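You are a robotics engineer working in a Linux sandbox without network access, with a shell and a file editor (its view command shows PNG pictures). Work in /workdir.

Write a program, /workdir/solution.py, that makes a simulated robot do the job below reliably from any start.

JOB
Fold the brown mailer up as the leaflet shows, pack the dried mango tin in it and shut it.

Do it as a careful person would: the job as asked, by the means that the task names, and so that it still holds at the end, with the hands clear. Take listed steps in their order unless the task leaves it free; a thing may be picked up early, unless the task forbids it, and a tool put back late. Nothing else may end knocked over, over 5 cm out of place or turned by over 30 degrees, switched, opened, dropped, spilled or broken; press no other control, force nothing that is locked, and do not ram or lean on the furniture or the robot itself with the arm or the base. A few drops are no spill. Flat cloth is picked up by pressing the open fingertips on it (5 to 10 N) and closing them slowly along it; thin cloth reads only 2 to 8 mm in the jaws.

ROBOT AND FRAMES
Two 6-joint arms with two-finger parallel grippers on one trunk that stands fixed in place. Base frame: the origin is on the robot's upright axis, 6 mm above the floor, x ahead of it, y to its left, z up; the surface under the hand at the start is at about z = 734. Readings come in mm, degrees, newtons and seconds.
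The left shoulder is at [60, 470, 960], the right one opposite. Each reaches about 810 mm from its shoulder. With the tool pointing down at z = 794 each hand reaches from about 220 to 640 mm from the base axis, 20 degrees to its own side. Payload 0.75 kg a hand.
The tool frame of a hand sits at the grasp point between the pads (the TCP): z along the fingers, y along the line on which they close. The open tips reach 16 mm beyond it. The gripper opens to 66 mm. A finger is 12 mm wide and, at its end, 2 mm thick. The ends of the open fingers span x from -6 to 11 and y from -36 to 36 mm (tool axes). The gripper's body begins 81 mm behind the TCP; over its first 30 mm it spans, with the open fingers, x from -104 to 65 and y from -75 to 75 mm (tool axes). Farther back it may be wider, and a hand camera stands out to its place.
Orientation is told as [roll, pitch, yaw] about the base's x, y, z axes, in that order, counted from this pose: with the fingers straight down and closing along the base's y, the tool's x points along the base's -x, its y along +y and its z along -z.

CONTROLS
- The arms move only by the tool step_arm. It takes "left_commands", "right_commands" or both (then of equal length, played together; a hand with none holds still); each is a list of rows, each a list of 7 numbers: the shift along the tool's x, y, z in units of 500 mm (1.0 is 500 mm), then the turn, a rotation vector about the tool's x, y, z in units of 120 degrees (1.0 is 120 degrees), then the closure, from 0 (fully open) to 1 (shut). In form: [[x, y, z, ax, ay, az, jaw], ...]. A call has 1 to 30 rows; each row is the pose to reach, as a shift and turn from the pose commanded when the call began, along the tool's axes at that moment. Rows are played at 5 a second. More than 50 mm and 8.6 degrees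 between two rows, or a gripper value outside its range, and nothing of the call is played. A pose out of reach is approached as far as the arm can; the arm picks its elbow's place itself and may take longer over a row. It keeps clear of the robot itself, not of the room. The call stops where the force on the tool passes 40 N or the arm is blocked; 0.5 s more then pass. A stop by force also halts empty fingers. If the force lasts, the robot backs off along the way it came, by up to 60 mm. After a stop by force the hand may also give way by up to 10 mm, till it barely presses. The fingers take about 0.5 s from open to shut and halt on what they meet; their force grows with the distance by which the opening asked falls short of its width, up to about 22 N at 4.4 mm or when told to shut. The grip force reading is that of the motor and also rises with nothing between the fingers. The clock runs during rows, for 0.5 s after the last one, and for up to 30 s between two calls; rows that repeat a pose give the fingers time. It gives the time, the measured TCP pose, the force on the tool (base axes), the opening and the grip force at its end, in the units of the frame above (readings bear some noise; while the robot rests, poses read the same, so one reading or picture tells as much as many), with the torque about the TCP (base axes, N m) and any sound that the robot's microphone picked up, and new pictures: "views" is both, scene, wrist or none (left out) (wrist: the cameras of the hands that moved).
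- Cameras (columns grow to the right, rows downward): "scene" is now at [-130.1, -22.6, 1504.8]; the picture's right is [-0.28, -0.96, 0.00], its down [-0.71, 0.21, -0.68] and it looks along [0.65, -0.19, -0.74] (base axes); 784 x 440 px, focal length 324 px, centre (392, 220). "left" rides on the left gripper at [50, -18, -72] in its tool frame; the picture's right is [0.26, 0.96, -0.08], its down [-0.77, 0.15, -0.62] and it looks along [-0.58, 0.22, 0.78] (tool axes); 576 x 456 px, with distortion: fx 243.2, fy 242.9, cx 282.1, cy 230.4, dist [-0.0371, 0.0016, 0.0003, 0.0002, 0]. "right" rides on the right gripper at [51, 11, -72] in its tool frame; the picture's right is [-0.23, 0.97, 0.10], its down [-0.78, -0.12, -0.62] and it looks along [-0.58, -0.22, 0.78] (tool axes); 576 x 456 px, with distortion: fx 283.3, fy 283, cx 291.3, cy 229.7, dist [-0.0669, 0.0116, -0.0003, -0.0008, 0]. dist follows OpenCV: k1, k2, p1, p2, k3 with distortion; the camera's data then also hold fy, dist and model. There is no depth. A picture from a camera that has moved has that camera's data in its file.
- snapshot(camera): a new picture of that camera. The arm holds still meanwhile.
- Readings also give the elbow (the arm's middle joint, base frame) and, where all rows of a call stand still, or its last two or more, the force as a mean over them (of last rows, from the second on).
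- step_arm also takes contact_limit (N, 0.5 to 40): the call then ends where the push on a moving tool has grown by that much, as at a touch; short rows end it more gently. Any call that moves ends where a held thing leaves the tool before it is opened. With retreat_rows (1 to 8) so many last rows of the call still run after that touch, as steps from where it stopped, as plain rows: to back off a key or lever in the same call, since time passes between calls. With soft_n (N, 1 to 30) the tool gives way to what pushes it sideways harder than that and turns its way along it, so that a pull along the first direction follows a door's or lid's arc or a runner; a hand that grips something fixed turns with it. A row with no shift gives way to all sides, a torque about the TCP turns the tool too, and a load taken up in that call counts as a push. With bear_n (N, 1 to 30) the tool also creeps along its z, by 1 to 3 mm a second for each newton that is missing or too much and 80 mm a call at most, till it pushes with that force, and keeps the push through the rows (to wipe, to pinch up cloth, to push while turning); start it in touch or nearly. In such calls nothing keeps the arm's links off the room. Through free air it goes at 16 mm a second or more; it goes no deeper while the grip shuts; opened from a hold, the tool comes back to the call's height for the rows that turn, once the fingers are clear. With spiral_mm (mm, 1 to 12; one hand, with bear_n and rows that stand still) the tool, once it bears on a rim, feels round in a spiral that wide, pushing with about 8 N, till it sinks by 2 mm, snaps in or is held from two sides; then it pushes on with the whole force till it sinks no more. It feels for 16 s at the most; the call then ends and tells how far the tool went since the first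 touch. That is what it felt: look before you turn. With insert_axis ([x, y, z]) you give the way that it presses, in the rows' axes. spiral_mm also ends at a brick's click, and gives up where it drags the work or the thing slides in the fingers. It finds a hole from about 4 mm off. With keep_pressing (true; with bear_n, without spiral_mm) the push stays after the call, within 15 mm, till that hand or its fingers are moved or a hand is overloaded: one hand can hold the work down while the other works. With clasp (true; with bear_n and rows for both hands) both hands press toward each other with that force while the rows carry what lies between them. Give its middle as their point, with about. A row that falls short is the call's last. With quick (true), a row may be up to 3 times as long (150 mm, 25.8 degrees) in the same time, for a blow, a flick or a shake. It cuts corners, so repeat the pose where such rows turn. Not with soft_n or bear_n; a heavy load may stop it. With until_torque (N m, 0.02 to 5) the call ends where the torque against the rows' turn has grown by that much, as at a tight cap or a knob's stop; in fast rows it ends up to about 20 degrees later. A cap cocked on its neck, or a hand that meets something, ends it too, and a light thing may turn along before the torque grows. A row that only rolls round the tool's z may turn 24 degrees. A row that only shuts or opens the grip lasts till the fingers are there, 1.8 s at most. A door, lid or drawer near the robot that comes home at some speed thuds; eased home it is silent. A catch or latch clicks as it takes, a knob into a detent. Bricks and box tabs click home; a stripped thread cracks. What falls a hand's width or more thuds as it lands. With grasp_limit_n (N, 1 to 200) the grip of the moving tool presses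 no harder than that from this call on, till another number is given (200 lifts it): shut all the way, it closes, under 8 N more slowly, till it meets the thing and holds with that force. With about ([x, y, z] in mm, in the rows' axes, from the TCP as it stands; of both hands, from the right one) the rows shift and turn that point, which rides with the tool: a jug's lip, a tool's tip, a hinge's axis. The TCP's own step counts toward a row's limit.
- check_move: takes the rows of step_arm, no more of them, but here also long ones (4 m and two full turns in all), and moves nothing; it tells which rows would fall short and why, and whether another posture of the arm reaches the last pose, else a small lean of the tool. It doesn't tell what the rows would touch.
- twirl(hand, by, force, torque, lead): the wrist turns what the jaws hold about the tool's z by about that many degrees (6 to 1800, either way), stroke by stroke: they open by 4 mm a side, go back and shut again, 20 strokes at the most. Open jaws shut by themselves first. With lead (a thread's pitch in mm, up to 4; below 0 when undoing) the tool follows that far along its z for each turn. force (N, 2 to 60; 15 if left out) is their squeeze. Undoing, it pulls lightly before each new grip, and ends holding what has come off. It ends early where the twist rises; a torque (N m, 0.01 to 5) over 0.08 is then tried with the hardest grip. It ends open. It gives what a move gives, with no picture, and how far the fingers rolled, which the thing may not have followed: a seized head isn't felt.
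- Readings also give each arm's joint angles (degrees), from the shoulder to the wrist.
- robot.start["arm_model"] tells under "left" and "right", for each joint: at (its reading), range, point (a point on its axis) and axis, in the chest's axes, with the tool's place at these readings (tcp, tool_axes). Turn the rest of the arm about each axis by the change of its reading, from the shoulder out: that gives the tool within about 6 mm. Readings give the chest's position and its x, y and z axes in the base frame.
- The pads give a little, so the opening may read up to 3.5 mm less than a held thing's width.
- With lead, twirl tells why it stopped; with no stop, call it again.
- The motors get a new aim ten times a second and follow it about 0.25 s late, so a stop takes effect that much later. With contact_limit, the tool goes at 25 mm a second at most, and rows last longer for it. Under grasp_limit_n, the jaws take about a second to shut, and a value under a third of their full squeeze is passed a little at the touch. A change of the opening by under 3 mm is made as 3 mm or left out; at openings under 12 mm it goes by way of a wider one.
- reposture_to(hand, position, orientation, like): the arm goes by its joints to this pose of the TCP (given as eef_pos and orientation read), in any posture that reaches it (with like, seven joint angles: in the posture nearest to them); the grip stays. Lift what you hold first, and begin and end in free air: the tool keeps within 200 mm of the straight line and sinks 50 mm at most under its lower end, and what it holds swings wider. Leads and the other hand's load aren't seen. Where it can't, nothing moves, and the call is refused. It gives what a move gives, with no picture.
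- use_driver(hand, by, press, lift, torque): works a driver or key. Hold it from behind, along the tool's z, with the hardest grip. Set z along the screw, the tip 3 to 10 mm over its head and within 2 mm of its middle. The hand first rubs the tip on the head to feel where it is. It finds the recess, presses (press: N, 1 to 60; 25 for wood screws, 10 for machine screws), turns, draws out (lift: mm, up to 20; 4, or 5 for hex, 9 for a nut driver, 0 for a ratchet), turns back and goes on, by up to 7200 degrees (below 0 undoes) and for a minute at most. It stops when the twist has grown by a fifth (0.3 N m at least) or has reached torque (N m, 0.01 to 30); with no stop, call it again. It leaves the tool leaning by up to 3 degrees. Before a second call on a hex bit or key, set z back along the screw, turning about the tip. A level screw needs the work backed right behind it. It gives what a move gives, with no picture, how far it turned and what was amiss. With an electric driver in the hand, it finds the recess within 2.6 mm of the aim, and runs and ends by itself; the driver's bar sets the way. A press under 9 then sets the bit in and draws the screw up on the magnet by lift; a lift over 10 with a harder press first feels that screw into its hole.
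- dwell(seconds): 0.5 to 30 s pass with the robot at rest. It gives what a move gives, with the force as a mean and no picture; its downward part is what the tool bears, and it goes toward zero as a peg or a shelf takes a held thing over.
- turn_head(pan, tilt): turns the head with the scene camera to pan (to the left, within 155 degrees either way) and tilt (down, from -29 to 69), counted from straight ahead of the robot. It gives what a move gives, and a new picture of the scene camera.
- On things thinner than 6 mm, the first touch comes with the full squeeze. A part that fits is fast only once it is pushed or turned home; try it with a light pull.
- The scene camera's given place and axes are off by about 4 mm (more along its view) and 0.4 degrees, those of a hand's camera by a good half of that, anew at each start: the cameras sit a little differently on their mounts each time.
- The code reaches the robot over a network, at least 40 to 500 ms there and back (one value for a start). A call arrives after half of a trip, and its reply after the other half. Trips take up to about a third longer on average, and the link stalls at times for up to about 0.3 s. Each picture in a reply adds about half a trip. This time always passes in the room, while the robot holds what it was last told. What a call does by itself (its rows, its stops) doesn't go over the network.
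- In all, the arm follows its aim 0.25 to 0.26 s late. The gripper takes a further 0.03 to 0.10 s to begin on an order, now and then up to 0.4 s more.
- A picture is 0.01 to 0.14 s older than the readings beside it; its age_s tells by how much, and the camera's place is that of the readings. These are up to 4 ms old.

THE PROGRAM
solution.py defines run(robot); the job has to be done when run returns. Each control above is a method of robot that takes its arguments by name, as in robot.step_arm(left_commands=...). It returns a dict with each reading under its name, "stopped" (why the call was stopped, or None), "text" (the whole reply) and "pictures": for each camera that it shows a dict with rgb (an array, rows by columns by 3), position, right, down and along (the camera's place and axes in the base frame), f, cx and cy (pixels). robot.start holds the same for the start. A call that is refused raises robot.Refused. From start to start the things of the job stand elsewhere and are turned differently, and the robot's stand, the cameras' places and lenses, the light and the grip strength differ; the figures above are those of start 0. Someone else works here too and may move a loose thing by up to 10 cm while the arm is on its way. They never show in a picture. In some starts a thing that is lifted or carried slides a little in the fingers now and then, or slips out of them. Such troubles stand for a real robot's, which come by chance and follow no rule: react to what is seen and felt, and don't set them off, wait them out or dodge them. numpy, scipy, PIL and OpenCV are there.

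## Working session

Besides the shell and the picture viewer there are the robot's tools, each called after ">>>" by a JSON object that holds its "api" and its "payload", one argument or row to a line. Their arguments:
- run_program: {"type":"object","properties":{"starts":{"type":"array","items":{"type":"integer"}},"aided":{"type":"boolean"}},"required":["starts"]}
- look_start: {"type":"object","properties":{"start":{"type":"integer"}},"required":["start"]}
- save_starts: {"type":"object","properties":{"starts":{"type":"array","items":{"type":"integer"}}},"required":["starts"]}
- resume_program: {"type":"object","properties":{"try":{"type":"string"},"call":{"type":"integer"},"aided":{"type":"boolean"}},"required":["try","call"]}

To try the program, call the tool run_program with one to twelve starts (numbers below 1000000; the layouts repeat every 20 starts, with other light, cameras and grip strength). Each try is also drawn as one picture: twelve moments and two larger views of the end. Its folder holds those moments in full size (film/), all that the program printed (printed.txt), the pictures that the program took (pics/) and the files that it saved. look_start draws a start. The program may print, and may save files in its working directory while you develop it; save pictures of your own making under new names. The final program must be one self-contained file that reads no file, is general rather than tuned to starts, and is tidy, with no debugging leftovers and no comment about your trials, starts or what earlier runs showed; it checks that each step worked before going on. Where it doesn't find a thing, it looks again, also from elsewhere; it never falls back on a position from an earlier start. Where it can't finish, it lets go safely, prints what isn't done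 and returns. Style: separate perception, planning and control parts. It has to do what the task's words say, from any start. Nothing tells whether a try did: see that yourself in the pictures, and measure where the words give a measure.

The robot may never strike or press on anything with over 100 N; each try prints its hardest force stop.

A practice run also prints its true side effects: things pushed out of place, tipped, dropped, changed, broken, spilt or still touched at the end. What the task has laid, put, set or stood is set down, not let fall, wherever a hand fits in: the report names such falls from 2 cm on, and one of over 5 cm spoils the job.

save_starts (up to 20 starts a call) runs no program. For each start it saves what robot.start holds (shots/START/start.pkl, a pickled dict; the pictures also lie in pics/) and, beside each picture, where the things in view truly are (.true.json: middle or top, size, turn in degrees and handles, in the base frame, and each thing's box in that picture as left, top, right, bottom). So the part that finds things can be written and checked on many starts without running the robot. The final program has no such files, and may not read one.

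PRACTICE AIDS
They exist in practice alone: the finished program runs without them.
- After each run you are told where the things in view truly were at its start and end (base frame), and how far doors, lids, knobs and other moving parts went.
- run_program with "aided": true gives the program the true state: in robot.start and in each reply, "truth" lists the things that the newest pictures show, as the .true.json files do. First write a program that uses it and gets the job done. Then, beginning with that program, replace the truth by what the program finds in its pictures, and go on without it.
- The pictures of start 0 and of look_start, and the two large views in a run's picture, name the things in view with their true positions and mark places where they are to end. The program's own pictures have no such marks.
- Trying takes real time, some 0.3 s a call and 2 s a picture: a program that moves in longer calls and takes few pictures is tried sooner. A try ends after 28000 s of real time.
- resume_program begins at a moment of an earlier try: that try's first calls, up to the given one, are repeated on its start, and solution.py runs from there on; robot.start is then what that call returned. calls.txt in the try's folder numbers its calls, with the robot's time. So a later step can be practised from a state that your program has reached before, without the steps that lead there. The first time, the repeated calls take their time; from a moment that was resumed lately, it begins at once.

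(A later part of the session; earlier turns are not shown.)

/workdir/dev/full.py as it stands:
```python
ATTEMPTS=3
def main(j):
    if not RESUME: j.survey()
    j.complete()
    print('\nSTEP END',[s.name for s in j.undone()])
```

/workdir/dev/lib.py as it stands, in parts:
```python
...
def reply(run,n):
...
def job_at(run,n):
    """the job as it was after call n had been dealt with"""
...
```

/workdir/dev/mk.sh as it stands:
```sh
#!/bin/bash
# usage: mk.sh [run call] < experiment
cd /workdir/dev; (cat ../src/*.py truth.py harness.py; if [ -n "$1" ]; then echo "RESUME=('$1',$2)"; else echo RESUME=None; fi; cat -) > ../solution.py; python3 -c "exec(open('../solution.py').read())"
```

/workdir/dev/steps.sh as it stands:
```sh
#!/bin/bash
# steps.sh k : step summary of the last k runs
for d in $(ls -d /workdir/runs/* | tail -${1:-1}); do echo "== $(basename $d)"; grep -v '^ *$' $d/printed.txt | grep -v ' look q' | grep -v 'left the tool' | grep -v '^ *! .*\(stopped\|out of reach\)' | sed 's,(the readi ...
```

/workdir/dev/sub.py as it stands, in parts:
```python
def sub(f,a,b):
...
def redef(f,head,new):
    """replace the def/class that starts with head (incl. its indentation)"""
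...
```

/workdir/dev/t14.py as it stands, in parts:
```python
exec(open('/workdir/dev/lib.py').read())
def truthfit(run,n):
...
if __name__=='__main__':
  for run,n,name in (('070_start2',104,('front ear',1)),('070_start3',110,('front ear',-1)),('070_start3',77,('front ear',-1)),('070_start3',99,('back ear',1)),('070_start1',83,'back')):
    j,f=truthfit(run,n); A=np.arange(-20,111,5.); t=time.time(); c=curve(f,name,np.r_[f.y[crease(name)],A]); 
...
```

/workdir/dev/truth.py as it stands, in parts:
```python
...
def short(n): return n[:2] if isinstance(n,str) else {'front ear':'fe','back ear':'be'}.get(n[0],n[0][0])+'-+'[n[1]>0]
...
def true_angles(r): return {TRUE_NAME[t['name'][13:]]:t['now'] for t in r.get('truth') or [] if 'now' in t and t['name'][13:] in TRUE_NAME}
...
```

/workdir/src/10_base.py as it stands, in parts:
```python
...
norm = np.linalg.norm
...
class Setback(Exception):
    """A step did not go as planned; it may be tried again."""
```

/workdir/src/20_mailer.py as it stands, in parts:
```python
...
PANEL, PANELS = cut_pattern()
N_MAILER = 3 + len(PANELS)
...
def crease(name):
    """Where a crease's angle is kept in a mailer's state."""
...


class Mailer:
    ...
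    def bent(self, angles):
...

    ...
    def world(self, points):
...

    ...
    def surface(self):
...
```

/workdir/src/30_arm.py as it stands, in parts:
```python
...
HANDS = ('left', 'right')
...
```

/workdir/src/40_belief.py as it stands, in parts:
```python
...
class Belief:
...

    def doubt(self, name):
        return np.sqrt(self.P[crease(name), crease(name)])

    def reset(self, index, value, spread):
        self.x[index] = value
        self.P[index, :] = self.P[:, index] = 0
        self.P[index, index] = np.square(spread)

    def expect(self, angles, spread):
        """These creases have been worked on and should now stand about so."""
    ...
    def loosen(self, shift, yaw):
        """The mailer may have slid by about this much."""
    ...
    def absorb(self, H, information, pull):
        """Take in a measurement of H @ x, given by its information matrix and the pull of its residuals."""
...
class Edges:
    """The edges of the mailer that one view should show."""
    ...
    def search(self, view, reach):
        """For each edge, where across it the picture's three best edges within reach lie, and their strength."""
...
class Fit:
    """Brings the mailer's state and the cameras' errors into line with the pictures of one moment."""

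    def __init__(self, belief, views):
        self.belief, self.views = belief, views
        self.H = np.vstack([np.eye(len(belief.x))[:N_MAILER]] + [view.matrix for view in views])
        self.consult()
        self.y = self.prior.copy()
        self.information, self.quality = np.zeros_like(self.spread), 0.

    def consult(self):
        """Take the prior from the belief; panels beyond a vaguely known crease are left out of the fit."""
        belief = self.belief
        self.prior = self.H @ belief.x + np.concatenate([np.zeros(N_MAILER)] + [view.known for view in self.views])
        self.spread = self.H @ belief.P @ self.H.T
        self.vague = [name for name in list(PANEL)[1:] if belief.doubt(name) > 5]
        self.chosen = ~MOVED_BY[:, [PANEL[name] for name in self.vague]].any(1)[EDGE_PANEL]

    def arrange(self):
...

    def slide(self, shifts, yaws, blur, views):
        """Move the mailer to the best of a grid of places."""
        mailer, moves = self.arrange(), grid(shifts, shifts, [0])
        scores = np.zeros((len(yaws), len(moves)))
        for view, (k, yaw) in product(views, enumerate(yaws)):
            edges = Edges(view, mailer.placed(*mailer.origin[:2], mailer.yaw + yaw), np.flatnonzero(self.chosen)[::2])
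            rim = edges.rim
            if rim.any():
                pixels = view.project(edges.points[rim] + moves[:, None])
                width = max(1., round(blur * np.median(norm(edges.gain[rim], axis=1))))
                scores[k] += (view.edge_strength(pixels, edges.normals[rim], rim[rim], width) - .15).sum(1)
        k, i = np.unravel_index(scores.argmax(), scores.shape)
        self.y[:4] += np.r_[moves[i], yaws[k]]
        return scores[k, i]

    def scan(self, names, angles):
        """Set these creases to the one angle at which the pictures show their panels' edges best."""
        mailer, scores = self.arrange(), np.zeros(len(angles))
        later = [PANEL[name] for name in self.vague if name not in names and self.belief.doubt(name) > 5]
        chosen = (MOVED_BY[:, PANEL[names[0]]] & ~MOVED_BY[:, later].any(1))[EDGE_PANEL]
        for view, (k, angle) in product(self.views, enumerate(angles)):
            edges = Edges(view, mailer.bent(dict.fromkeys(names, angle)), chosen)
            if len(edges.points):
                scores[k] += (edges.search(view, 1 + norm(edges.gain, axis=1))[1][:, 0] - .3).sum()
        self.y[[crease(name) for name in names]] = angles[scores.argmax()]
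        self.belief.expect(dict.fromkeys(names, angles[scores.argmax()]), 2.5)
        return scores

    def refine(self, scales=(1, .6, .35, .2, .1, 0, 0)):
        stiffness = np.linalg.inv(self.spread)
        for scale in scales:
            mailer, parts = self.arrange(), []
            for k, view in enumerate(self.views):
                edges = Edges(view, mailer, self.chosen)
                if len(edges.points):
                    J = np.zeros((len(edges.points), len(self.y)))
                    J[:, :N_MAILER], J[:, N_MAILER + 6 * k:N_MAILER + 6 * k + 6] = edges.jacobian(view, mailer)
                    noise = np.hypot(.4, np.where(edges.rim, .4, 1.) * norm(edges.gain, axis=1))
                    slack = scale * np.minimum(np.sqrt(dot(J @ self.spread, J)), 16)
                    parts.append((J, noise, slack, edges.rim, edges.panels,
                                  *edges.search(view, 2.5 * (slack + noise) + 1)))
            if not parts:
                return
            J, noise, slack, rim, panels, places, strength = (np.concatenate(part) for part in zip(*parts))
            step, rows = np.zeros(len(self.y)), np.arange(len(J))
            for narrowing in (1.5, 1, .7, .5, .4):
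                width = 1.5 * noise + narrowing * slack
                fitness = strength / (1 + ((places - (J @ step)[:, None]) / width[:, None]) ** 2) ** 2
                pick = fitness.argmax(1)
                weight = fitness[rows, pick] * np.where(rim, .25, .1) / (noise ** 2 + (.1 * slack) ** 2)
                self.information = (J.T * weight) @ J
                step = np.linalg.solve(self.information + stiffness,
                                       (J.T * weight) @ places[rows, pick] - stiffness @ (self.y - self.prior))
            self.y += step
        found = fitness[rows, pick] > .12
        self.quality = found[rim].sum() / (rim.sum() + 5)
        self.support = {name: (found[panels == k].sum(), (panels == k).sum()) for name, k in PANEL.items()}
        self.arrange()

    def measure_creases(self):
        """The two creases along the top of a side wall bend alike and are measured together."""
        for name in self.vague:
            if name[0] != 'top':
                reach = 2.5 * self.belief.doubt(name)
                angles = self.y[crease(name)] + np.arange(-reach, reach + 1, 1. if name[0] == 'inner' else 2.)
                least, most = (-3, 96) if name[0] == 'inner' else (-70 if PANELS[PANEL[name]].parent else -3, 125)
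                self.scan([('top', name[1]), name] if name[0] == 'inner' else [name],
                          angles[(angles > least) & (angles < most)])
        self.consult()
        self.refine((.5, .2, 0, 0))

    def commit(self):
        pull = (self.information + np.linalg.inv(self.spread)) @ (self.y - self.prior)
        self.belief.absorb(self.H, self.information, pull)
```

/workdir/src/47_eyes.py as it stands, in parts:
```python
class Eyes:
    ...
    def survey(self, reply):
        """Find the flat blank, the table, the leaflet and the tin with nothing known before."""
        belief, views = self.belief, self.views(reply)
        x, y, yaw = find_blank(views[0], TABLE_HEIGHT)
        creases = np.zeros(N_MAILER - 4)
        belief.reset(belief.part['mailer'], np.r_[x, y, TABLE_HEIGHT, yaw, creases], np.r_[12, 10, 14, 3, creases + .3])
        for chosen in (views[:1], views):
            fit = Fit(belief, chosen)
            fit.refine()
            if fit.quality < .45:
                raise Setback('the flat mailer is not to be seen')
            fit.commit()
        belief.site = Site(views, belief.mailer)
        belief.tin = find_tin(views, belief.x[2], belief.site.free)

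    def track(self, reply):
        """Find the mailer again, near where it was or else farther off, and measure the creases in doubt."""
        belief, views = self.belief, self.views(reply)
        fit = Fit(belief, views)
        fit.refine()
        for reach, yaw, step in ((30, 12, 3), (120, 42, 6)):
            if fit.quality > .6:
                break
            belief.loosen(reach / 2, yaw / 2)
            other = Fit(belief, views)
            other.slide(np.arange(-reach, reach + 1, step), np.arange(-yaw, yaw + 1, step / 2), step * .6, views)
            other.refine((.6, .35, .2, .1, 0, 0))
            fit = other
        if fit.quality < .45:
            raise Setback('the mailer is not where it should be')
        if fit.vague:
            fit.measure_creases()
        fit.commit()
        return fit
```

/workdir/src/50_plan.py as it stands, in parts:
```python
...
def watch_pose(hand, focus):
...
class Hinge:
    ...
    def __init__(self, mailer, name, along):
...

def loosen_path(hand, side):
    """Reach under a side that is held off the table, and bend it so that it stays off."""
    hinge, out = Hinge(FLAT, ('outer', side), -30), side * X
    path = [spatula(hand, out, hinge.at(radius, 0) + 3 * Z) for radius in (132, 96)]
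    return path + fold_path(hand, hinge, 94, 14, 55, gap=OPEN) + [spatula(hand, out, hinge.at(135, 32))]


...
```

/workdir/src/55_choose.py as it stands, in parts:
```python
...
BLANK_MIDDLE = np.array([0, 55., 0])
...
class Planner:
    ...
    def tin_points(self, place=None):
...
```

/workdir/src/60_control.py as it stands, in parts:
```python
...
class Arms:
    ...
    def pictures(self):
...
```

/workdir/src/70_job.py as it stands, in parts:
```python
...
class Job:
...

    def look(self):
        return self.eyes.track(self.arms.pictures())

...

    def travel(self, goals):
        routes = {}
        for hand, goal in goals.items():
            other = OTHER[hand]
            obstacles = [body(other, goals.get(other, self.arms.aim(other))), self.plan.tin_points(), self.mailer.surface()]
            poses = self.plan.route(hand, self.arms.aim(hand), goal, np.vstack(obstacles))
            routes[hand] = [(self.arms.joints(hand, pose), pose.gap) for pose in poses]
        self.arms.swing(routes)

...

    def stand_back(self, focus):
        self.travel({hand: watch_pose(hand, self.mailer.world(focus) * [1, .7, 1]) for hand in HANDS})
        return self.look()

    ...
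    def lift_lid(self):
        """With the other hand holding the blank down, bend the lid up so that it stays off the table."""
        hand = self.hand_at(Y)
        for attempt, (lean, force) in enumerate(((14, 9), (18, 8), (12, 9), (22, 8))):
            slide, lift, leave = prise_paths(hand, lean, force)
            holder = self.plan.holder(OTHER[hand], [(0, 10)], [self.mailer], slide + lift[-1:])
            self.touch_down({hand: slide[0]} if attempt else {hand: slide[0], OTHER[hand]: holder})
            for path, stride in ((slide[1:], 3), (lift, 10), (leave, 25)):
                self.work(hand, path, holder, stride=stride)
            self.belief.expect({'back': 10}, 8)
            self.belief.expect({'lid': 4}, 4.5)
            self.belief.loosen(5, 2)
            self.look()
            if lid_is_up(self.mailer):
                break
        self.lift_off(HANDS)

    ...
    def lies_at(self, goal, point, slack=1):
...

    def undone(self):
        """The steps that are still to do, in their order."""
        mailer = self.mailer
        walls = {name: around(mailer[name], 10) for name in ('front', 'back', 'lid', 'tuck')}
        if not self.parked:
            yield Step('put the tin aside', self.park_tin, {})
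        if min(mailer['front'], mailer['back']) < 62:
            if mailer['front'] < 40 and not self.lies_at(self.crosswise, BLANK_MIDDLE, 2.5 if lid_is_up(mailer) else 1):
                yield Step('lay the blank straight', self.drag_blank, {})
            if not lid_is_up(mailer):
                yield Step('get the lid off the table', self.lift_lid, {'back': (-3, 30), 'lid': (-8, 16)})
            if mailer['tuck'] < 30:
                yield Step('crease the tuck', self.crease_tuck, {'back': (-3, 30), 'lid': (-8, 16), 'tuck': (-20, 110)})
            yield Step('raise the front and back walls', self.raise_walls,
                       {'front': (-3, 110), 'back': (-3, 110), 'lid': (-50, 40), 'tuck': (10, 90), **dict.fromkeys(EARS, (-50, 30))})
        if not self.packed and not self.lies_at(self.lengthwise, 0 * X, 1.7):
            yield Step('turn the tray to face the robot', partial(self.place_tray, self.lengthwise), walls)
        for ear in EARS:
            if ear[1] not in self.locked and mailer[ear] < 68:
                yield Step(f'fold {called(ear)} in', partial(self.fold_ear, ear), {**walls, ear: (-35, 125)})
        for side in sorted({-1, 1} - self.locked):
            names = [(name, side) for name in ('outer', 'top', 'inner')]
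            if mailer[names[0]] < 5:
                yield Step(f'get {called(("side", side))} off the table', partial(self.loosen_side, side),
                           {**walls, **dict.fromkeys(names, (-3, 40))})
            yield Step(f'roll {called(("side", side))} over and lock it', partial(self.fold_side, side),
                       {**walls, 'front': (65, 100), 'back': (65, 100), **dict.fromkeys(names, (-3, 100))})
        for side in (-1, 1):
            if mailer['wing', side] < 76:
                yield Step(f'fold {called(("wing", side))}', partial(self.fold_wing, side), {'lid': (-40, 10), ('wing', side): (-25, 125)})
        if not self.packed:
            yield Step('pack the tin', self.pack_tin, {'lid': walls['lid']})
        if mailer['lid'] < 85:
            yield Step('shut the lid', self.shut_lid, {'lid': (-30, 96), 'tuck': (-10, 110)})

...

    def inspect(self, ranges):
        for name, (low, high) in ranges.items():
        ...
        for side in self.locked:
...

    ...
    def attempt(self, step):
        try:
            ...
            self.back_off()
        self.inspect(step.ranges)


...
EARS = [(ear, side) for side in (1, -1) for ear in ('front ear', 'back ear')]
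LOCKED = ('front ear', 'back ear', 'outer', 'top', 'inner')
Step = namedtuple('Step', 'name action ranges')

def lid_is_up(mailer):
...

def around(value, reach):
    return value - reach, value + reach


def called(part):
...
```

```bash
cd /workdir && python3 - <<'E'
exec(open('/workdir/dev/sub.py').read())
redef(40,"    def doubt","")
redef(40,"    def consult","")
redef(40,"    def measure_creases","")
sub(40,'''    def __init__(self, belief, views):
        self.belief, self.views = belief, views
        self.H = np.vstack([np.eye(len(belief.x))[:N_MAILER]] + [view.matrix for view in views])
        self.consult()
        self.y = self.prior.copy()
        self.information, self.quality = np.zeros_like(self.spread), 0.
''','''    def __init__(self, belief, views, angles):
        self.belief, self.views = belief.twin(), views
        self.H = np.vstack([np.eye(len(belief.x))[:N_MAILER]] + [view.matrix for view in views])
        self.suppose(angles, 6)
        self.y = self.prior.copy()
        self.information, self.quality = np.zeros_like(self.spread), 0.

    def suppose(self, angles, spread):
        belief = self.belief
        belief.expect(angles, spread)
        self.prior = self.H @ belief.x + np.concatenate([np.zeros(N_MAILER)] + [view.known for view in self.views])
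        self.spread = self.H @ belief.P @ self.H.T
''')
sub(40,"    def reset(self",'''    def twin(self):
        other = copy(self)
        other.x, other.P = self.x.copy(), self.P.copy()
        return other

    def reset(self''')
redef(40,"    def loosen",'''    def loosen(self, shift, yaw, bend=0):
        """The mailer may have slid by about this much, and creases that are bent may have given."""
        spreads = np.r_[shift, shift, 0, yaw, bend * np.clip(abs(self.x[4:N_MAILER]) / 10, .1, 1)]
        self.P[:N_MAILER, :N_MAILER] += np.diag(spreads ** 2)
''')
sub(40,"def slide(self, shifts, yaws, blur, views):","def slide(self, shifts, yaws, blur):")
sub(40,"product(views, enumerate(yaws))","product(self.views, enumerate(yaws))")
sub(40,"np.flatnonzero(self.chosen)[::2]","slice(None, None, 2)")
sub(40,"Edges(view, mailer, self.chosen)","Edges(view, mailer)")
redef(40,"    def scan",'''    def score(self, mailer):
        """Edges that the pictures show count for this state of the mailer, and those they lack against it."""
        total = 0.
        for view in self.views:
            edges = Edges(view, mailer)
            if len(edges.points):
                strength = edges.search(view, 1 + norm(edges.gain, axis=1))[1][:, 0]
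                total += (strength - np.where(edges.rim, .45, .3)).sum()
        return total

    def scan(self, name):
        """Move a crease to another angle if the pictures clearly prefer that; the top of a side wall has two."""
        names = [('top', name[1]), ('inner', name[1])] if name[0] in ('top', 'inner') else [name]
        mailer, angles = self.arrange(), np.arange(-40 if PANELS[PANEL[name]].parent else 0, 115, 2.)
        scores = [self.score(mailer.bent(dict.fromkeys(names, angle))) for angle in angles]
        best = angles[np.argmax(scores)]
        better = max(scores) > self.score(mailer) + 8
        if better:
            self.y[[crease(name) for name in names]] = best
            self.suppose(dict.fromkeys(names, best), 3)
            self.refine((.5, .2, 0, 0))
        return better
''')
sub(40,"edges.rim, edges.panels,\n                                  *edges","edges.rim, *edges")
sub(40,"rim, panels, places","rim, places")
sub(40,"        self.support = {name: (found[panels == k].sum(), (panels == k).sum()) for name, k in PANEL.items()}\n","")
redef(40,"    def commit",'''    def commit(self, belief):
        pull = (self.information + np.linalg.inv(self.spread)) @ (self.y - self.prior)
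        belief.x, belief.P = self.belief.x, self.belief.P
        belief.absorb(self.H, self.information, pull)
''')
sub(47,"Fit(belief, chosen)","Fit(belief, chosen, {})")
sub(47,"            fit.commit()\n        belief.site","            fit.commit(belief)\n        belief.site")
redef(47,"    def track",'''    def explain(self, views, outcome, share, reach):
        """Fit the mailer on the guess that this share of the outcome came about and it slid no farther than reach."""
        belief = self.belief.twin()
        belief.loosen(reach / 2, reach / 6)
        fit = Fit(belief, views, {name: share * angle + (1 - share) * belief.x[crease(name)] for name, angle in outcome.items()})
        if reach:
            step = np.sqrt(reach * .3)
            fit.slide(np.arange(-reach, reach + 1, step), np.arange(-reach, reach + 1, 1.5 * step) / 3, step * .6)
        fit.refine((.6, .35, .2, .1, 0, 0) if reach else (1, .6, .35, .2, .1, 0, 0))
        changes = [fit.scan(name) for name in outcome if name[0] != 'top' and fit.quality > .35]
        return fit, not any(changes)

    def track(self, reply, outcome):
        """Find the mailer again and measure the creases that were to be bent to the angles in outcome."""
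        views, fits = self.views(reply), []
        for reach in (0, 30, 120):
            for share in (1, 0, .5) if outcome else (1,):
                fit, steady = self.explain(views, outcome, share, reach)
                fits.append((fit.score(fit.arrange()) + 8 * (share == 1), fit))
                if steady and fit.quality > .78:
                    break
            fit = max(fits, key=lambda entry: entry[0])[1]
            if fit.quality > .65:
                break
        if fit.quality < .5:
            raise Setback('the mailer is not where it should be')
        fit.commit(self.belief)
        return fit
''')
sub(70,"def look(self):\n        return self.eyes.track(self.arms.pictures())","def look(self, outcome=None):\n        return self.eyes.track(self.arms.pictures(), outcome or {})")
redef(70,"    def stand_back","")
sub(70,"""            self.belief.expect({'back': 10}, 8)
            self.belief.expect({'lid': 4}, 4.5)
            self.belief.loosen(5, 2)
            self.look()
""","""            self.belief.loosen(5, 2)
            self.look(LID_UP)
""")
redef(70,"    def inspect",'''    def inspect(self, outcome):
        hoped = self.mailer.bent(outcome)
        focus = hoped.world(BLANK_MIDDLE * (hoped['back'] < 40)) * [1, .7, 1]
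        self.travel({hand: watch_pose(hand, focus) for hand in HANDS}, hoped)
        self.belief.loosen(4, 2, 3)
        for side in self.locked:
            self.belief.expect(locked_side(side), 1.5)
        self.look(outcome)
''')
sub(70,"def travel(self, goals):","def travel(self, goals, mailer=None):")
sub(70,"self.plan.tin_points(), self.mailer.surface()]","self.plan.tin_points(), (mailer or self.mailer).surface()]")
redef(70,"    def undone",'''    def undone(self):
        """The steps that are still to do, in their order."""
        mailer = self.mailer
        if not self.parked:
            yield Step('put the tin aside', self.park_tin, {})
        if min(mailer['front'], mailer['back']) < 62:
            if mailer['front'] < 40 and not self.lies_at(self.crosswise, BLANK_MIDDLE, 2.5 if lid_is_up(mailer) else 1):
                yield Step('lay the blank straight', self.drag_blank, {})
            if not lid_is_up(mailer):
                yield Step('get the lid off the table', self.lift_lid, {})
            if mailer['tuck'] < 30 and mailer['back'] < 30:
                yield Step('crease the tuck', self.crease_tuck, {'tuck': 65})
            yield Step('raise the front and back walls', self.raise_walls, WALLS_UP)
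        if not self.packed and not self.lies_at(self.lengthwise, 0 * X, 1.7):
            yield Step('turn the tray to face the robot', partial(self.place_tray, self.lengthwise), {})
        for ear in EARS:
            if mailer[ear] < 68:
                yield Step(f'fold {called(ear)} in', partial(self.fold_ear, ear), {ear: 88})
        for side in sorted({-1, 1} - self.locked):
            if mailer['outer', side] < 5:
                yield Step(f'get {called(("side", side))} off the table', partial(self.loosen_side, side),
                           {('outer', side): 12, ('top', side): 6, ('inner', side): 6})
            yield Step(f'roll {called(("side", side))} over and lock it', partial(self.fold_side, side), locked_side(side))
        for side in (-1, 1):
            if mailer['wing', side] < 76:
                yield Step(f'fold {called(("wing", side))}', partial(self.fold_wing, side), {('wing', side): 88})
        if not self.packed:
            yield Step('pack the tin', self.pack_tin, {})
        if mailer['lid'] < 85:
            yield Step('shut the lid', self.shut_lid, {'lid': 91, 'tuck': 89})
''')
sub(70,"step.ranges","step.outcome"); sub(70,"name action ranges","name action outcome")
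sub(70,"LOCKED = ('front ear', 'back ear', 'outer', 'top', 'inner')\n","""LID_UP = {'back': 7, 'lid': 3}
WALLS_UP = {'front': 87, 'back': 77, 'lid': -12, 'tuck': 50, **dict(zip(EARS, (-12, -4) * 2))}
""")
redef(70,"def around",'''def locked_side(side):
    return dict.fromkeys(['front', 'back'] + [(name, side) for name in ('outer', 'top', 'inner')], 90)
''')
E
cat > dev/t15.py <<'E'
# replay step-end looks: true 'before' angles, the hoped outcome, also as if a later step had failed
exec(open('/workdir/dev/lib.py').read())
def test(run,n,before,outcome):
    r=reply(run,n); j=job_at(run,n); T=true_angles(r)
    j.belief.expect(T,1); j.belief.expect(before,1); j.belief.x[[0,1,3]]+=[3,-3,1]; j.belief.loosen(4,2,3); t=time.time()
    f=j.eyes.track(r,outcome); m=j.mailer
    print(run,n,'q%.2f %.1fs'%(f.quality,time.time()-t),' '.join(f'{short(k)}{m[k]:.0f}/{T.get(k,np.nan):.0f}' for k in PANEL if k in outcome or k in T and abs(m[k]-T[k])>6))
flat={**dict.fromkeys(WALLS_UP,0),'back':7,'lid':3,'tuck':65}
for run,n in (('070_start1',83),('070_start1',91),('070_start2',78),('070_start3',70),('070_start4',78)): test(run,n,flat,WALLS_UP)
test('070_start1',64,{},WALLS_UP); test('070_start4',59,{},WALLS_UP)
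test('070_start2',104,{EARS[0]:-14},{EARS[0]:88}); test('070_start3',110,{EARS[2]:-14},{EARS[2]:88})
for e in EARS: test('070_start2',93,{},{e:88})
test('070_start3',42,{},{'tuck':65}); test('070_start3',51,{'tuck':0},{'tuck':65}); test('070_start3',23,{},LID_UP); test('068_start4',50,{'back':0,'lid':0},LID_UP); test('068_start2',47,{'back':0,'lid':0},LID_UP)
test('063_start0',205,{},{('wing',1):88}); test('064_start0',257,{('wing',1):0},{('wing',1):88}); test('065_start0',274,{},{'lid':91,'tuck':89}); test('067_start0',295,{'lid':-14,'tuck':50},{'lid':91,'tuck':89})
test('063_start0',192,{},locked_side(-1))
E
python3 dev/t15.py
```

```text
070_start1 83 q0.78 28.5s fr88/87 ba78/78 li-12/-11 tu49/48 fe--8/-10 be--4/-3 fe+-10/-10 be+-4/-3
070_start1 91 q0.78 28.0s fr89/88 ba84/83 li-16/-14 tu50/48 fe--10/-11 be--9/-10 fe+-11/-11 be+-11/-10
070_start2 78 q0.85 26.4s fr87/87 ba79/77 li-14/-11 tu51/50 fe--11/-11 be--5/-4 fe+-11/-11 be+-5/-4
070_start3 70 q0.83 12.8s fr89/88 ba79/78 li-14/-13 tu50/50 fe--16/-15 be--8/-5 fe+-14/-15 be+-6/-5
070_start4 78 q0.86 27.9s fr89/88 ba81/78 li-15/-12 tu51/50 fe--11/-11 be--10/-6 fe+-10/-11 be+-6/-6
070_start1 64 q0.82 14.6s fr-1/0 ba9/8 li-0/0 tu65/64 fe-1/0 be--0/nan fe+1/0 be+1/0
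070_start4 59 q0.84 14.8s fr1/0 ba8/6 li3/5 tu70/68 fe--1/0 be-2/0 fe+1/0 be+0/nan
070_start2 104 q0.85 2.3s fe+88/89
070_start3 110 q0.85 2.3s fe-88/91
070_start2 93 q0.86 4.7s fe+-13/-14
070_start2 93 q0.86 4.8s be+-7/-7
070_start2 93 q0.86 4.9s fe--13/-14
070_start2 93 q0.86 4.8s be--8/-7
070_start3 42 q0.74 6.2s tu-2/1
070_start3 51 q0.79 2.1s tu64/64
070_start3 23 q0.85 3.4s ba0/0 li-0/0
068_start4 50 q0.83 10.9s ba1/0 li9/10
068_start2 47 q0.88 2.2s ba1/-0 li2/4
063_start0 205 q0.93 4.8s w+-0/0
064_start0 257 q0.89 2.5s w+92/91
065_start0 274 q0.89 9.4s li-15/-14 tu50/51
067_start0 295 q0.95 13.3s li93/91 tu83/88
063_start0 192 q0.78 11.0s fr90/90 ba89/88 o-17/18 t-1/0 i-1/1
```

```bash
cd /workdir && dev/mk.sh < dev/full.py
```

```text
(no output)
```

>>> {"api": "run_program", "payload": {
  "starts": [1,5,6,7],
  "aided": true
}}

```text
start 1: the program ran to its end; ended at 518 s after 156 calls; force stops 0; side effects: none; picture: runs/071_start1/film.png
truly, at the start (base frame, mm): brown mailer middle [432.0, 305.0, 738.0], turned 150.0 degrees; dried mango tin middle [296.0, -53.0, 754.0], turned -97.0 degrees; brown mailer inside top [430.0, 302.0, 740.0], turned 150.0 degrees; brown mailer right front ear middle [375.0, 432.0, 738.0], turned to -0.0 degrees (shut 90.0, open 0.0); brown mailer right wall top middle [304.0, 378.0, 738.0], turned to -0.0 degrees (shut 90.0, open 0.0); brown mailer right inner wall middle [278.0, 393.0, 738.0], turned to -0.0 degrees (shut 90.0, open 0.0); brown mailer right outer wall middle [330.0, 363.0, 738.0], turned to -0.0 degrees (shut 90.0, open 0.0); brown mailer front wall middle [473.0, 377.0, 738.0], turned to 0.0 degrees (shut 90.0, open 0.0); brown mailer right back ear middle [294.0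, 290.0, 738.0], turned to 0.0 degrees (shut 90.0, open 0.0); brown mailer tuck flap middle [312.0, 95.0, 738.0], turned to -0.0 degrees (shut 90.0, open 0.0); brown mailer back wall middle [391.0, 233.0, 738.0], turned to -0.0 degrees (shut 90.0, open 0.0); brown mailer lid middle [351.0, 162.0, 738.0], turned to -0.0 degrees (shut 90.0, open 0.0); brown mailer left lid wing middle [436.0, 112.0, 738.0], turned to 0.0 degrees (shut 90.0, open 0.0); brown mailer right lid wing middle [264.0, 210.0, 738.0], turned to 0.0 degrees (shut 90.0, open 0.0); brown mailer left front ear middle [570.0, 321.0, 738.0], turned to -0.0 degrees (shut 90.0, open 0.0); brown mailer left outer wall middle [534.0, 247.0, 738.0], turned to -0.0 degrees (shut 90.0, open 0.0)
truly, at the end (base frame, mm): brown mailer middle [369.0, 7.0, 789.0], turned -86.0 degrees; dried mango tin middle [505.0, -278.0, 754.0], turned -162.0 degrees; brown mailer inside top [373.0, 7.0, 786.0], turned -86.0 degrees; brown mailer left front ear middle [372.0, 95.0, 830.0], turned to 89.3 degrees (shut 90.0, open 0.0); brown mailer left wall top middle [401.0, 133.0, 809.0], turned to 41.5 degrees (shut 90.0, open 0.0); brown mailer right inner wall middle [384.0, -169.0, 791.0], turned to 1.3 degrees (shut 90.0, open 0.0); brown mailer left outer wall middle [381.0, 115.0, 798.0], turned to 51.8 degrees (shut 90.0, open 0.0); brown mailer left inner wall middle [415.0, 110.0, 815.0], turned to 62.1 degrees (shut 90.0, open 0.0); brown mailer right wall top middle [381.0, -140.0, 790.0], turned to 1.3 degrees (shut 90.0, open 0.0); brown mailer right front ear middle [384.0, -79.0, 830.0], turned to 90.7 degrees (shut 90.0, open 0.0); brown mailer right outer wall middle [378.0, -110.0, 789.0], turned to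 1.2 degrees (shut 90.0, open 0.0); brown mailer front wall middle [366.0, 7.0, 852.0], turned to 87.4 degrees (shut 90.0, open 0.0); brown mailer right back ear middle [421.0, -80.0, 767.0], turned to 82.8 degrees (shut 90.0, open 0.0); brown mailer left lid wing middle [496.0, 114.0, 743.0], turned to 0.1 degrees (shut 90.0, open 0.0); brown mailer back wall middle [421.0, 10.0, 743.0], turned to 73.8 degrees (shut 90.0, open 0.0); brown mailer right lid wing middle [509.0, -83.0, 744.0], turned to 0.1 degrees (shut 90.0, open 0.0)
truly, parts that move: brown mailer right front ear turns from 90 (shut) to 0 (open) degrees: -0 at the start, -27 to 172 on the way, 90.7 at the end; brown mailer right wall top turns from 90 (shut) to 0 (open) degrees: -0 at the start, -0 to 1.3 on the way, 1.3 at the end; brown mailer right inner wall turns from 90 (shut) to 0 (open) degrees: -0 at the start, -0 to 1.3 on the way, 1.3 at the end; brown mailer right outer wall turns from 90 (shut) to 0 (open) degrees: -0 at the start, -0 to 14.6 on the way, 1.2 at the end; brown mailer front wall turns from 90 (shut) to 0 (open) degrees: 0 at the start, 0 to 148.6 on the way, 87.4 at the end; brown mailer right back ear turns from 90 (shut) to 0 (open) degrees: 0 at the start, -19.6 to 160.4 on the way, 82.8 at the end; brown mailer tuck flap turns from 90 (shut) to 0 (open) degrees: -0 at the start, -0.1 to 127.1 on the way, 53.9 at the end; brown mailer back wall turns from 90 (shut) to 0 (open) degrees: -0 at the start, -0 to 145.6 on the way, 73.8 at the end

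start 5: the program ran to its end; ended at 888 s after 246 calls; force stops 0; side effects: none; picture: runs/071_start5/film.png
truly, at the start (base frame, mm): brown mailer middle [377.0, 143.0, 748.0], turned -20.0 degrees; dried mango tin middle [458.0, -100.0, 763.0], turned -47.0 degrees; brown mailer inside top [378.0, 147.0, 749.0], turned -20.0 degrees; brown mailer lid middle [432.0, 298.0, 748.0], turned to -0.0 degrees (shut 90.0, open 0.0); brown mailer tuck flap middle [458.0, 371.0, 748.0], turned to -0.0 degrees (shut 90.0, open 0.0); brown mailer left lid wing middle [340.0, 332.0, 748.0], turned to 0.0 degrees (shut 90.0, open 0.0); brown mailer back wall middle [405.0, 221.0, 748.0], turned to -0.0 degrees (shut 90.0, open 0.0); brown mailer right lid wing middle [526.0, 266.0, 748.0], turned to 0.0 degrees (shut 90.0, open 0.0); brown mailer left back ear middle [299.0, 257.0, 748.0], turned to 0.0 degrees (shut 90.0, open 0.0); brown mailer right back ear middle [510.0, 182.0, 748.0], turned to 0.0 degrees (shut 90.0, open 0.0); brown mailer left outer wall middle [266.0, 182.0, 748.0], turned to -0.0 degrees (shut 90.0, open 0.0); brown mailer right outer wall middle [488.0, 103.0, 748.0], turned to -0.0 degrees (shut 90.0, open 0.0); brown mailer left wall top middle [238.0, 192.0, 748.0], turned to -0.0 degrees (shut 90.0, open 0.0); brown mailer front wall middle [349.0, 65.0, 748.0], turned to 0.0 degrees (shut 90.0, open 0.0); brown mailer right wall top middle [516.0, 93.0, 748.0], turned to 0.0 degrees (shut 90.0, open 0.0); brown mailer left inner wall middle [211.0, 202.0, 748.0], turned to -0.0 degrees (shut 90.0, open 0.0)
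truly, at the end (base frame, mm): brown mailer middle [364.0, -21.0, 748.0], turned -85.0 degrees; dried mango tin middle [552.0, -303.0, 763.0], turned -6.0 degrees; brown mailer inside top [368.0, -21.0, 749.0], turned -85.0 degrees; brown mailer left lid wing middle [406.0, 62.0, 860.0], turned to 91.5 degrees (shut 90.0, open 0.0); brown mailer right lid wing middle [419.0, -96.0, 860.0], turned to 90.9 degrees (shut 90.0, open 0.0); brown mailer left wall top middle [356.0, 66.0, 801.0], turned to 91.9 degrees (shut 90.0, open 0.0); brown mailer right wall top middle [371.0, -109.0, 801.0], turned to 92.9 degrees (shut 90.0, open 0.0); brown mailer left outer wall middle [356.0, 70.0, 775.0], turned to 89.5 degrees (shut 90.0, open 0.0); brown mailer right front ear middle [339.0, -111.0, 773.0], turned to 89.5 degrees (shut 90.0, open 0.0); brown mailer right outer wall middle [372.0, -112.0, 775.0], turned to 89.5 degrees (shut 90.0, open 0.0); brown mailer left inner wall middle [357.0, 62.0, 775.0], turned to 87.3 degrees (shut 90.0, open 0.0); brown mailer left back ear middle [388.0, 69.0, 774.0], turned to 89.5 degrees (shut 90.0, open 0.0); brown mailer right inner wall middle [371.0, -105.0, 775.0], turned to 86.3 degrees (shut 90.0, open 0.0); brown mailer right back ear middle [403.0, -106.0, 774.0], turned to 89.5 degrees (shut 90.0, open 0.0); brown mailer tuck flap middle [427.0, -16.0, 927.0], turned to 49.0 degrees (shut 90.0, open 0.0); brown mailer lid middle [431.0, -15.0, 855.0], turned to -9.7 degrees (shut 90.0, open 0.0)
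truly, parts that move: brown mailer lid turns from 90 (shut) to 0 (open) degrees: -0 at the start, -28.9 to 32.6 on the way, -9.7 at the end; brown mailer tuck flap turns from 90 (shut) to 0 (open) degrees: -0 at the start, -0 to 124.1 on the way, 49 at the end; brown mailer left lid wing turns from 90 (shut) to 0 (open) degrees: 0 at the start, 0 to 172 on the way, 91.5 at the end; brown mailer back wall turns from 90 (shut) to 0 (open) degrees: -0 at the start, -0 to 143 on the way, 89.1 at the end; brown mailer right lid wing turns from 90 (shut) to 0 (open) degrees: 0 at the start, -0.4 to 172 on the way, 90.9 at the end; brown mailer left back ear turns from 90 (shut) to 0 (open) degrees: 0 at the start, -13.9 to 170 on the way, 89.5 at the end; brown mailer right back ear turns from 90 (shut) to 0 (open) degrees: 0 at the start, -13.9 to 167.5 on the way, 89.5 at the end; brown mailer left outer wall turns from 90 (shut) to 0 (open) degrees: -0 at the start, -0 to 90.5 on the way, 89.5 at the end

start 6: the program ran to its end; ended at 738 s after 217 calls; force stops 3, the hardest at 49 N; side effects: none; picture: runs/071_start6/film.png
truly, at the start (base frame, mm): brown mailer middle [338.0, 115.0, 746.0], turned -112.0 degrees; dried mango tin middle [489.0, -259.0, 761.0], turned 120.0 degrees; brown mailer inside top [341.0, 113.0, 747.0], turned -112.0 degrees; brown mailer front wall middle [261.0, 145.0, 746.0], turned to 0.0 degrees (shut 90.0, open 0.0); brown mailer right inner wall middle [273.0, -49.0, 746.0], turned to 0.0 degrees (shut 90.0, open 0.0); brown mailer back wall middle [415.0, 84.0, 746.0], turned to -0.0 degrees (shut 90.0, open 0.0); brown mailer right wall top middle [284.0, -22.0, 746.0], turned to 0.0 degrees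 (shut 90.0, open 0.0); brown mailer left outer wall middle [381.0, 224.0, 746.0], turned to -0.0 degrees (shut 90.0, open 0.0); brown mailer right outer wall middle [294.0, 6.0, 746.0], turned to -0.0 degrees (shut 90.0, open 0.0); brown mailer left front ear middle [303.0, 249.0, 746.0], turned to -0.0 degrees (shut 90.0, open 0.0); brown mailer right back ear middle [372.0, -19.0, 746.0], turned to 0.0 degrees (shut 90.0, open 0.0); brown mailer left back ear middle [455.0, 189.0, 746.0], turned to 0.0 degrees (shut 90.0, open 0.0); brown mailer right front ear middle [220.0, 41.0, 746.0], turned to -0.0 degrees (shut 90.0, open 0.0); brown mailer left wall top middle [392.0, 252.0, 746.0], turned to 0.0 degrees (shut 90.0, open 0.0); brown mailer left inner wall middle [402.0, 279.0, 746.0], turned to 0.0 degrees (shut 90.0, open 0.0); brown mailer lid middle [491.0, 55.0, 746.0], turned to -0.0 degrees (shut 90.0, open 0.0)
truly, at the end (base frame, mm): brown mailer middle [370.0, 86.0, 746.0], turned -78.0 degrees; dried mango tin middle [501.0, -296.0, 761.0], turned 143.0 degrees; brown mailer inside top [373.0, 87.0, 747.0], turned -78.0 degrees; brown mailer left lid wing middle [409.0, 196.0, 855.0], turned to 1.5 degrees (shut 90.0, open 0.0); brown mailer tuck flap middle [420.0, 97.0, 924.0], turned to 52.4 degrees (shut 90.0, open 0.0); brown mailer left wall top middle [351.0, 172.0, 799.0], turned to 92.2 degrees (shut 90.0, open 0.0); brown mailer lid middle [431.0, 99.0, 854.0], turned to -6.4 degrees (shut 90.0, open 0.0); brown mailer left outer wall middle [350.0, 175.0, 773.0], turned to 89.5 degrees (shut 90.0, open 0.0); brown mailer left inner wall middle [352.0, 168.0, 773.0], turned to 87.0 degrees (shut 90.0, open 0.0); brown mailer back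 wall middle [425.0, 98.0, 773.0], turned to 90.0 degrees (shut 90.0, open 0.0); brown mailer front wall middle [314.0, 74.0, 772.0], turned to 90.2 degrees (shut 90.0, open 0.0); brown mailer right lid wing middle [452.0, 3.0, 855.0], turned to -0.1 degrees (shut 90.0, open 0.0); brown mailer right wall top middle [388.0, 0.0, 799.0], turned to 93.4 degrees (shut 90.0, open 0.0); brown mailer right front ear middle [357.0, -6.0, 771.0], turned to 89.5 degrees (shut 90.0, open 0.0); brown mailer right outer wall middle [389.0, -3.0, 773.0], turned to 89.5 degrees (shut 90.0, open 0.0); brown mailer right inner wall middle [387.0, 4.0, 773.0], turned to 85.9 degrees (shut 90.0, open 0.0)
truly, parts that move: brown mailer front wall turns from 90 (shut) to 0 (open) degrees: 0 at the start, 0 to 145.8 on the way, 90.2 at the end; brown mailer right inner wall turns from 90 (shut) to 0 (open) degrees: 0 at the start, 0 to 106.8 on the way, 85.9 at the end; brown mailer back wall turns from 90 (shut) to 0 (open) degrees: -0 at the start, -0 to 139.4 on the way, 90 at the end; brown mailer right wall top turns from 90 (shut) to 0 (open) degrees: 0 at the start, 0 to 99.3 on the way, 93.4 at the end; brown mailer left outer wall turns from 90 (shut) to 0 (open) degrees: -0 at the start, -0 to 90.6 on the way, 89.5 at the end; brown mailer right outer wall turns from 90 (shut) to 0 (open) degrees: -0 at the start, -0 to 90.6 on the way, 89.5 at the end; brown mailer left front ear turns from 90 (shut) to 0 (open) degrees: -0 at the start, -20.5 to 172 on the way, 89.5 at the end; brown mailer right back ear turns from 90 (shut) to 0 (open) degrees: 0 at the start, -8.2 to 164.4 on the way, 89.5 at the end

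start 7: the program ran to its end; ended at 98 s after 39 calls; force stops 0; side effects: none; picture: runs/071_start7/film.png
truly, at the start (base frame, mm): brown mailer middle [455.0, -21.0, 737.0], turned -146.0 degrees; dried mango tin middle [403.0, -338.0, 752.0], turned -154.0 degrees; brown mailer inside top [457.0, -25.0, 738.0], turned -146.0 degrees; brown mailer front wall middle [408.0, 47.0, 737.0], turned to 0.0 degrees (shut 90.0, open 0.0); brown mailer right front ear middle [316.0, -17.0, 737.0], turned to -0.0 degrees (shut 90.0, open 0.0); brown mailer right outer wall middle [358.0, -87.0, 737.0], turned to -0.0 degrees (shut 90.0, open 0.0); brown mailer left front ear middle [501.0, 110.0, 737.0], turned to -0.0 degrees (shut 90.0, open 0.0); brown mailer right wall top middle [333.0, -104.0, 737.0], turned to 0.0 degrees (shut 90.0, open 0.0); brown mailer right lid wing middle [467.0, -214.0, 737.0], turned to 0.0 degrees (shut 90.0, open 0.0); brown mailer right inner wall middle [309.0, -121.0, 737.0], turned to 0.0 degrees (shut 90.0, open 0.0); brown mailer right back ear middle [408.0, -152.0, 737.0], turned to 0.0 degrees (shut 90.0, open 0.0); brown mailer left outer wall middle [552.0, 45.0, 737.0], turned to -0.0 degrees (shut 90.0, open 0.0); brown mailer back wall middle [502.0, -90.0, 737.0], turned to -0.0 degrees (shut 90.0, open 0.0); brown mailer lid middle [548.0, -157.0, 737.0], turned to -0.0 degrees (shut 90.0, open 0.0); brown mailer left wall top middle [576.0, 62.0, 737.0], turned to 0.0 degrees (shut 90.0, open 0.0); brown mailer tuck flap middle [591.0, -221.0, 737.0], turned to -0.0 degrees (shut 90.0, open 0.0)
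truly, at the end (base frame, mm): brown mailer middle [395.0, -108.0, 737.0], turned -24.0 degrees; dried mango tin middle [404.0, -466.0, 752.0], turned -178.0 degrees; brown mailer inside top [396.0, -104.0, 738.0], turned -24.0 degrees; brown mailer front wall middle [361.0, -183.0, 737.0], turned to -0.0 degrees (shut 90.0, open 0.0); brown mailer left lid wing middle [372.0, 84.0, 737.0], turned to 0.1 degrees (shut 90.0, open 0.0); brown mailer right front ear middle [464.0, -228.0, 737.0], turned to 0.0 degrees (shut 90.0, open 0.0); brown mailer tuck flap middle [493.0, 113.0, 737.0], turned to 0.0 degrees (shut 90.0, open 0.0); brown mailer lid middle [462.0, 42.0, 737.0], turned to 0.0 degrees (shut 90.0, open 0.0); brown mailer right outer wall middle [502.0, -156.0, 737.0], turned to 0.0 degrees (shut 90.0, open 0.0); brown mailer left back ear middle [326.0, 12.0, 737.0], turned to 0.1 degrees (shut 90.0, open 0.0); brown mailer left front ear middle [259.0, -137.0, 737.0], turned to 0.2 degrees (shut 90.0, open 0.0); brown mailer right wall top middle [529.0, -168.0, 737.0], turned to 0.3 degrees (shut 90.0, open 0.0); brown mailer right inner wall middle [556.0, -180.0, 737.0], turned to -0.0 degrees (shut 90.0, open 0.0); brown mailer back wall middle [429.0, -32.0, 737.0], turned to -0.0 degrees (shut 90.0, open 0.0); brown mailer left outer wall middle [287.0, -60.0, 737.0], turned to 0.0 degrees (shut 90.0, open 0.0); brown mailer right back ear middle [530.0, -79.0, 737.0], turned to 0.1 degrees (shut 90.0, open 0.0)
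truly, parts that move: brown mailer front wall turns from 90 (shut) to 0 (open) degrees: 0 at the start, 0 to 0 on the way, -0 at the end; brown mailer right front ear turns from 90 (shut) to 0 (open) degrees: -0 at the start, -0 to -0 on the way, 0 at the end; brown mailer right outer wall turns from 90 (shut) to 0 (open) degrees: -0 at the start, -0 to 0.1 on the way, 0 at the end; brown mailer left front ear turns from 90 (shut) to 0 (open) degrees: -0 at the start, -0 to 0.2 on the way, 0.2 at the end; brown mailer right wall top turns from 90 (shut) to 0 (open) degrees: 0 at the start, 0 to 0.3 on the way, 0.3 at the end; brown mailer right lid wing turns from 90 (shut) to 0 (open) degrees: 0 at the start, 0 to 0 on the way, 0 at the end; brown mailer right inner wall turns from 90 (shut) to 0 (open) degrees: 0 at the start, 0 to 0 on the way, -0 at the end; brown mailer right back ear turns from 90 (shut) to 0 (open) degrees: 0 at the start, 0 to 0.1 on the way, 0.1 at the end
```

```bash
cd /workdir; dev/steps.sh 4 | cut -c1-300
```

```text
== 071_start1
#3 7s put tin aside => [432 305 738 y150 t0] 
#17 46s lay blank straight => [414 100 738 y161 t0] 
#26 70s lay blank straight => [380 75 738 y175 t0] 
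#34 91s get lid off table => [382 89 738 y175 t0] ba8 
#53 145s crease tuck => [384 88 738 y175 t0] ba8 tu65 
#62 171s raise front and back walls => [386 89 738 y175 t0] fr87 ba78 li(-17) tu54 fe-(-10) be-(-6) fe+(-10) be+(-6) 
#81 243s turn tray to face robot => [371 7 738 y-93 t0] tu54 fe-(-10) be-(-6) fe+(-10) be+(-6) 
#88 281s fold right front ear in => [374 3 738 y-92 t0] tu54 fe-(-10) be-(-6) fe+91 be+(-6) 
#99 318s fold right back ear in => [377 0 738 y-92 t0] tu54 fe-(-10) be-(-6) fe+91 be+83 
#110 355s fold left front ear in => [379 2 738 y-92 t0] tu54 fe-91 be-(-6) fe+91 be+83 
#121 393s fold left back ear in => [379 2 738 y-92 t0] tu54 fe-91 be-89 fe+91 be+83 
#132 430s get left side off table => [368 0 738 y-93 t0] tu54 fe-91 be-89 o-16 fe+91 be+83 
#144 464s roll left side over and lock it FAIL tabs do not click into their slots.#156 517s LOOK FAILED mailer is not where it should be | [369 7 789 y-86 t63] fr87 ba74 fe-89 o-52 t-42 i-62 fe+91 be+83 File "solution.py", line 1957, in main j.complete() File "solution.py", line 1843, in complete se
== 071_start5
#3 6s put tin aside FAIL tin has been moved. => [377 143 748 y-20 t0] 
#8 31s put tin aside => [377 143 748 y-20 t0] 
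#24 68s lay blank straight => [413 -62 748 y-4 t0] 
#32 90s get lid off table => [399 -108 748 y-3 t0] li8 
#59 165s crease tuck => [400 -109 748 y-3 t0] li8 tu63 
#68 191s raise front and back walls => [406 -115 748 y-4 t0] fr89 ba78 li(-9) tu49 fe-(-17) fe+(-17) 
#87 257s turn tray to face robot => [371 -6 748 y-88 t0] tu49 fe-(-17) fe+(-17) 
#94 295s fold right front ear in => [372 -8 748 y-88 t0] tu49 fe-(-17) fe+89 
#105 331s fold right back ear in => [372 -8 748 y-88 t0] tu49 fe-(-17) fe+89 be+87 
#116 368s fold left front ear in => [375 -11 748 y-89 t0] tu49 fe-90 fe+89 be+87 
#127 406s fold left back ear in => [376 -10 748 y-89 t0] tu49 fe-90 be-88 fe+89 be+87 
#138 443s get left side off table => [366 -11 748 y-89 t0] tu49 fe-90 be-88 o-17 fe+89 be+87 
#150 476s roll left side over and lock it FAIL tabs do not click into their slots. => [365 -12 748 y-88 t0] tu49 fe-90 be-90 o-90 t-70 i-108 fe+90 be+87 WRONG i-66
#162 529s roll left side over and lock it FAIL tabs do not click into their slots. => [363 -19 748 y-88 t0] tu49 fe-90 be-90 o-90 t-76 i-103 fe+89 be+87 WRONG t-90 i-91
#174 597s roll left side over and lock it ! 182 heard: click, click => [360 -20 748 y-87 t0] tu49 fe-90 be-90 o-90 t-95 i-85 fe+89 be+87 
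#187 670s get right side off table => [360 -17 748 y-86 t0] li(-9) tu49 be-90 o-90 t-94 i-85 fe+89 be+87 o+19 
#199 708s roll right side over and lock it ! 207 heard: click, click => [361 -17 748 y-85 t0] li(-9) tu49 be-90 o-90 t-92 i-87 fe+90 be+90 o+90 t+93 i+86 
#213 770s fold left wing => [362 -14 748 y-84 t0] li(-10) tu49 be-90 w-92 o-90 t-92 i-87 fe+90 be+90 o+90 t+93 i+86 
#227 830s fold right wing => [364 -21 748 y-85 t0] li(-10) tu49 be-90 w-92 o-90 t-92 i-87 fe+90 be+90 w+91 o+90 t+93 i+86 
#241 870s pack tin FAIL tin is not to be seen. => [364 -21 748 y-85 t0] li(-10) tu49 be-90 w-92 o-90 t-92 i-87 fe+90 be+90 w+91 o+90 t+93 i+86 
#246 887s pack tin File "solution.py", line 1957, in main j.complete() File "solution.py", line 1843, in complete self.attempt(step) File "solution.py", line 1932, in _at print(f'STEP #{TAP.n} {TAP.last["time"]:.0f}s {step.name}'); _att(self,step) File "solution.py", line 1847, in attempt step.actio
== 071_start6
#3 6s put tin aside => [338 115 746 y-112 t0] 
#15 41s lay blank straight => [377 66 746 y-168 t0] 
#23 62s lay blank straight => [376 66 746 y-177 t0] 
#31 81s get lid off table => [359 116 746 y-178 t0] ba5 li3 
#58 156s crease tuck => [360 115 746 y-179 t0] ba6 li4 tu67 
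#67 182s raise front and back walls FAIL move was stopped in row 10 (right hand): force on tool passed its limit at 40 N  => [364 152 746 y174 t0] fr85 ba74 li(-8) tu52 fe-(-7) fe+(-7) 
#87 250s turn tray to face robot => [368 12 746 y-92 t0] tu52 fe-(-7) fe+(-7) 
#94 288s fold right front ear in => [370 10 746 y-92 t0] tu52 fe-(-7) fe+91 
#105 323s fold right back ear in => [372 7 746 y-92 t0] tu52 fe-(-7) fe+90 be+85 
#116 360s fold left front ear in => [373 9 746 y-92 t0] tu52 fe-92 fe+90 be+85 
#127 402s fold left back ear in => [374 8 746 y-92 t0] tu52 fe-92 be-85 fe+90 be+85 
#138 439s get left side off table => [361 7 746 y-93 t0] tu52 fe-92 be-85 o-18 fe+90 be+85 
#150 473s roll left side over and lock it ! 158 heard: click, click => [326 7 746 y-90 t0] tu52 fe-90 be-90 o-90 t-93 i-86 fe+90 be+85 
#163 528s turn tray to face robot => [363 1 746 y-90 t0] tu52 fe-90 be-90 o-90 t-93 i-86 fe+90 be+85 
#170 564s get right side off table => [360 4 746 y-90 t0] tu52 fe-90 be-90 o-90 t-93 i-86 fe+90 be+85 o+18 
#182 596s roll right side over and lock it ! 190 heard: click, click => [365 4 746 y-89 t0] tu52 fe-90 be-90 o-90 t-92 i-87 fe+90 be+90 o+90 t+93 i+86 
#196 658s fold left wing FAIL move was stopped in row 2 (right hand): force on tool passed its limit at 49 N  => [359 83 746 y-78 t0] fr90 ba90 li(-6) tu52 o-90 t-92 i-87 fe+90 o+90 t+93 i+86 
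#203 685s turn tray to face robot => [373 6 746 y-89 t0] tu52 fe-90 be-90 o-90 t-92 i-87 fe+90 be+90 o+90 t+93 i+86 
#210 718s fold left wing FAIL move was stopped in row 2 (right hand): force on tool passed its limit at 42 N  => [370 86 746 y-78 t0] fr90 ba90 li(-6) tu52 o-90 t-92 i-87 fe+90 o+90 t+93 i+86 
END ['turn tray to face robot', 'fold left wing', 'fold right wing', 'pack tin', 'shut lid']
== 071_start7
#3 5s put tin aside => [455 -21 737 y-146 t0] 
#15 37s lay blank straight => [413 -75 737 y-84 t0] 
#23 57s lay blank straight => [392 -98 737 y-39 t0] 
#31 77s lay blank straight => [395 -108 737 y-24 t0] 
END ['lay blank straight', 'get lid off table', 'crease tuck', 'raise front and back walls', 'turn tray to face robot', 'fold right front ear in', 'fold right back ear in', 'fold left front ear in', 'fold left back ear in', 'get left side off table', 'roll left side over and lock it', 'get right sid
```

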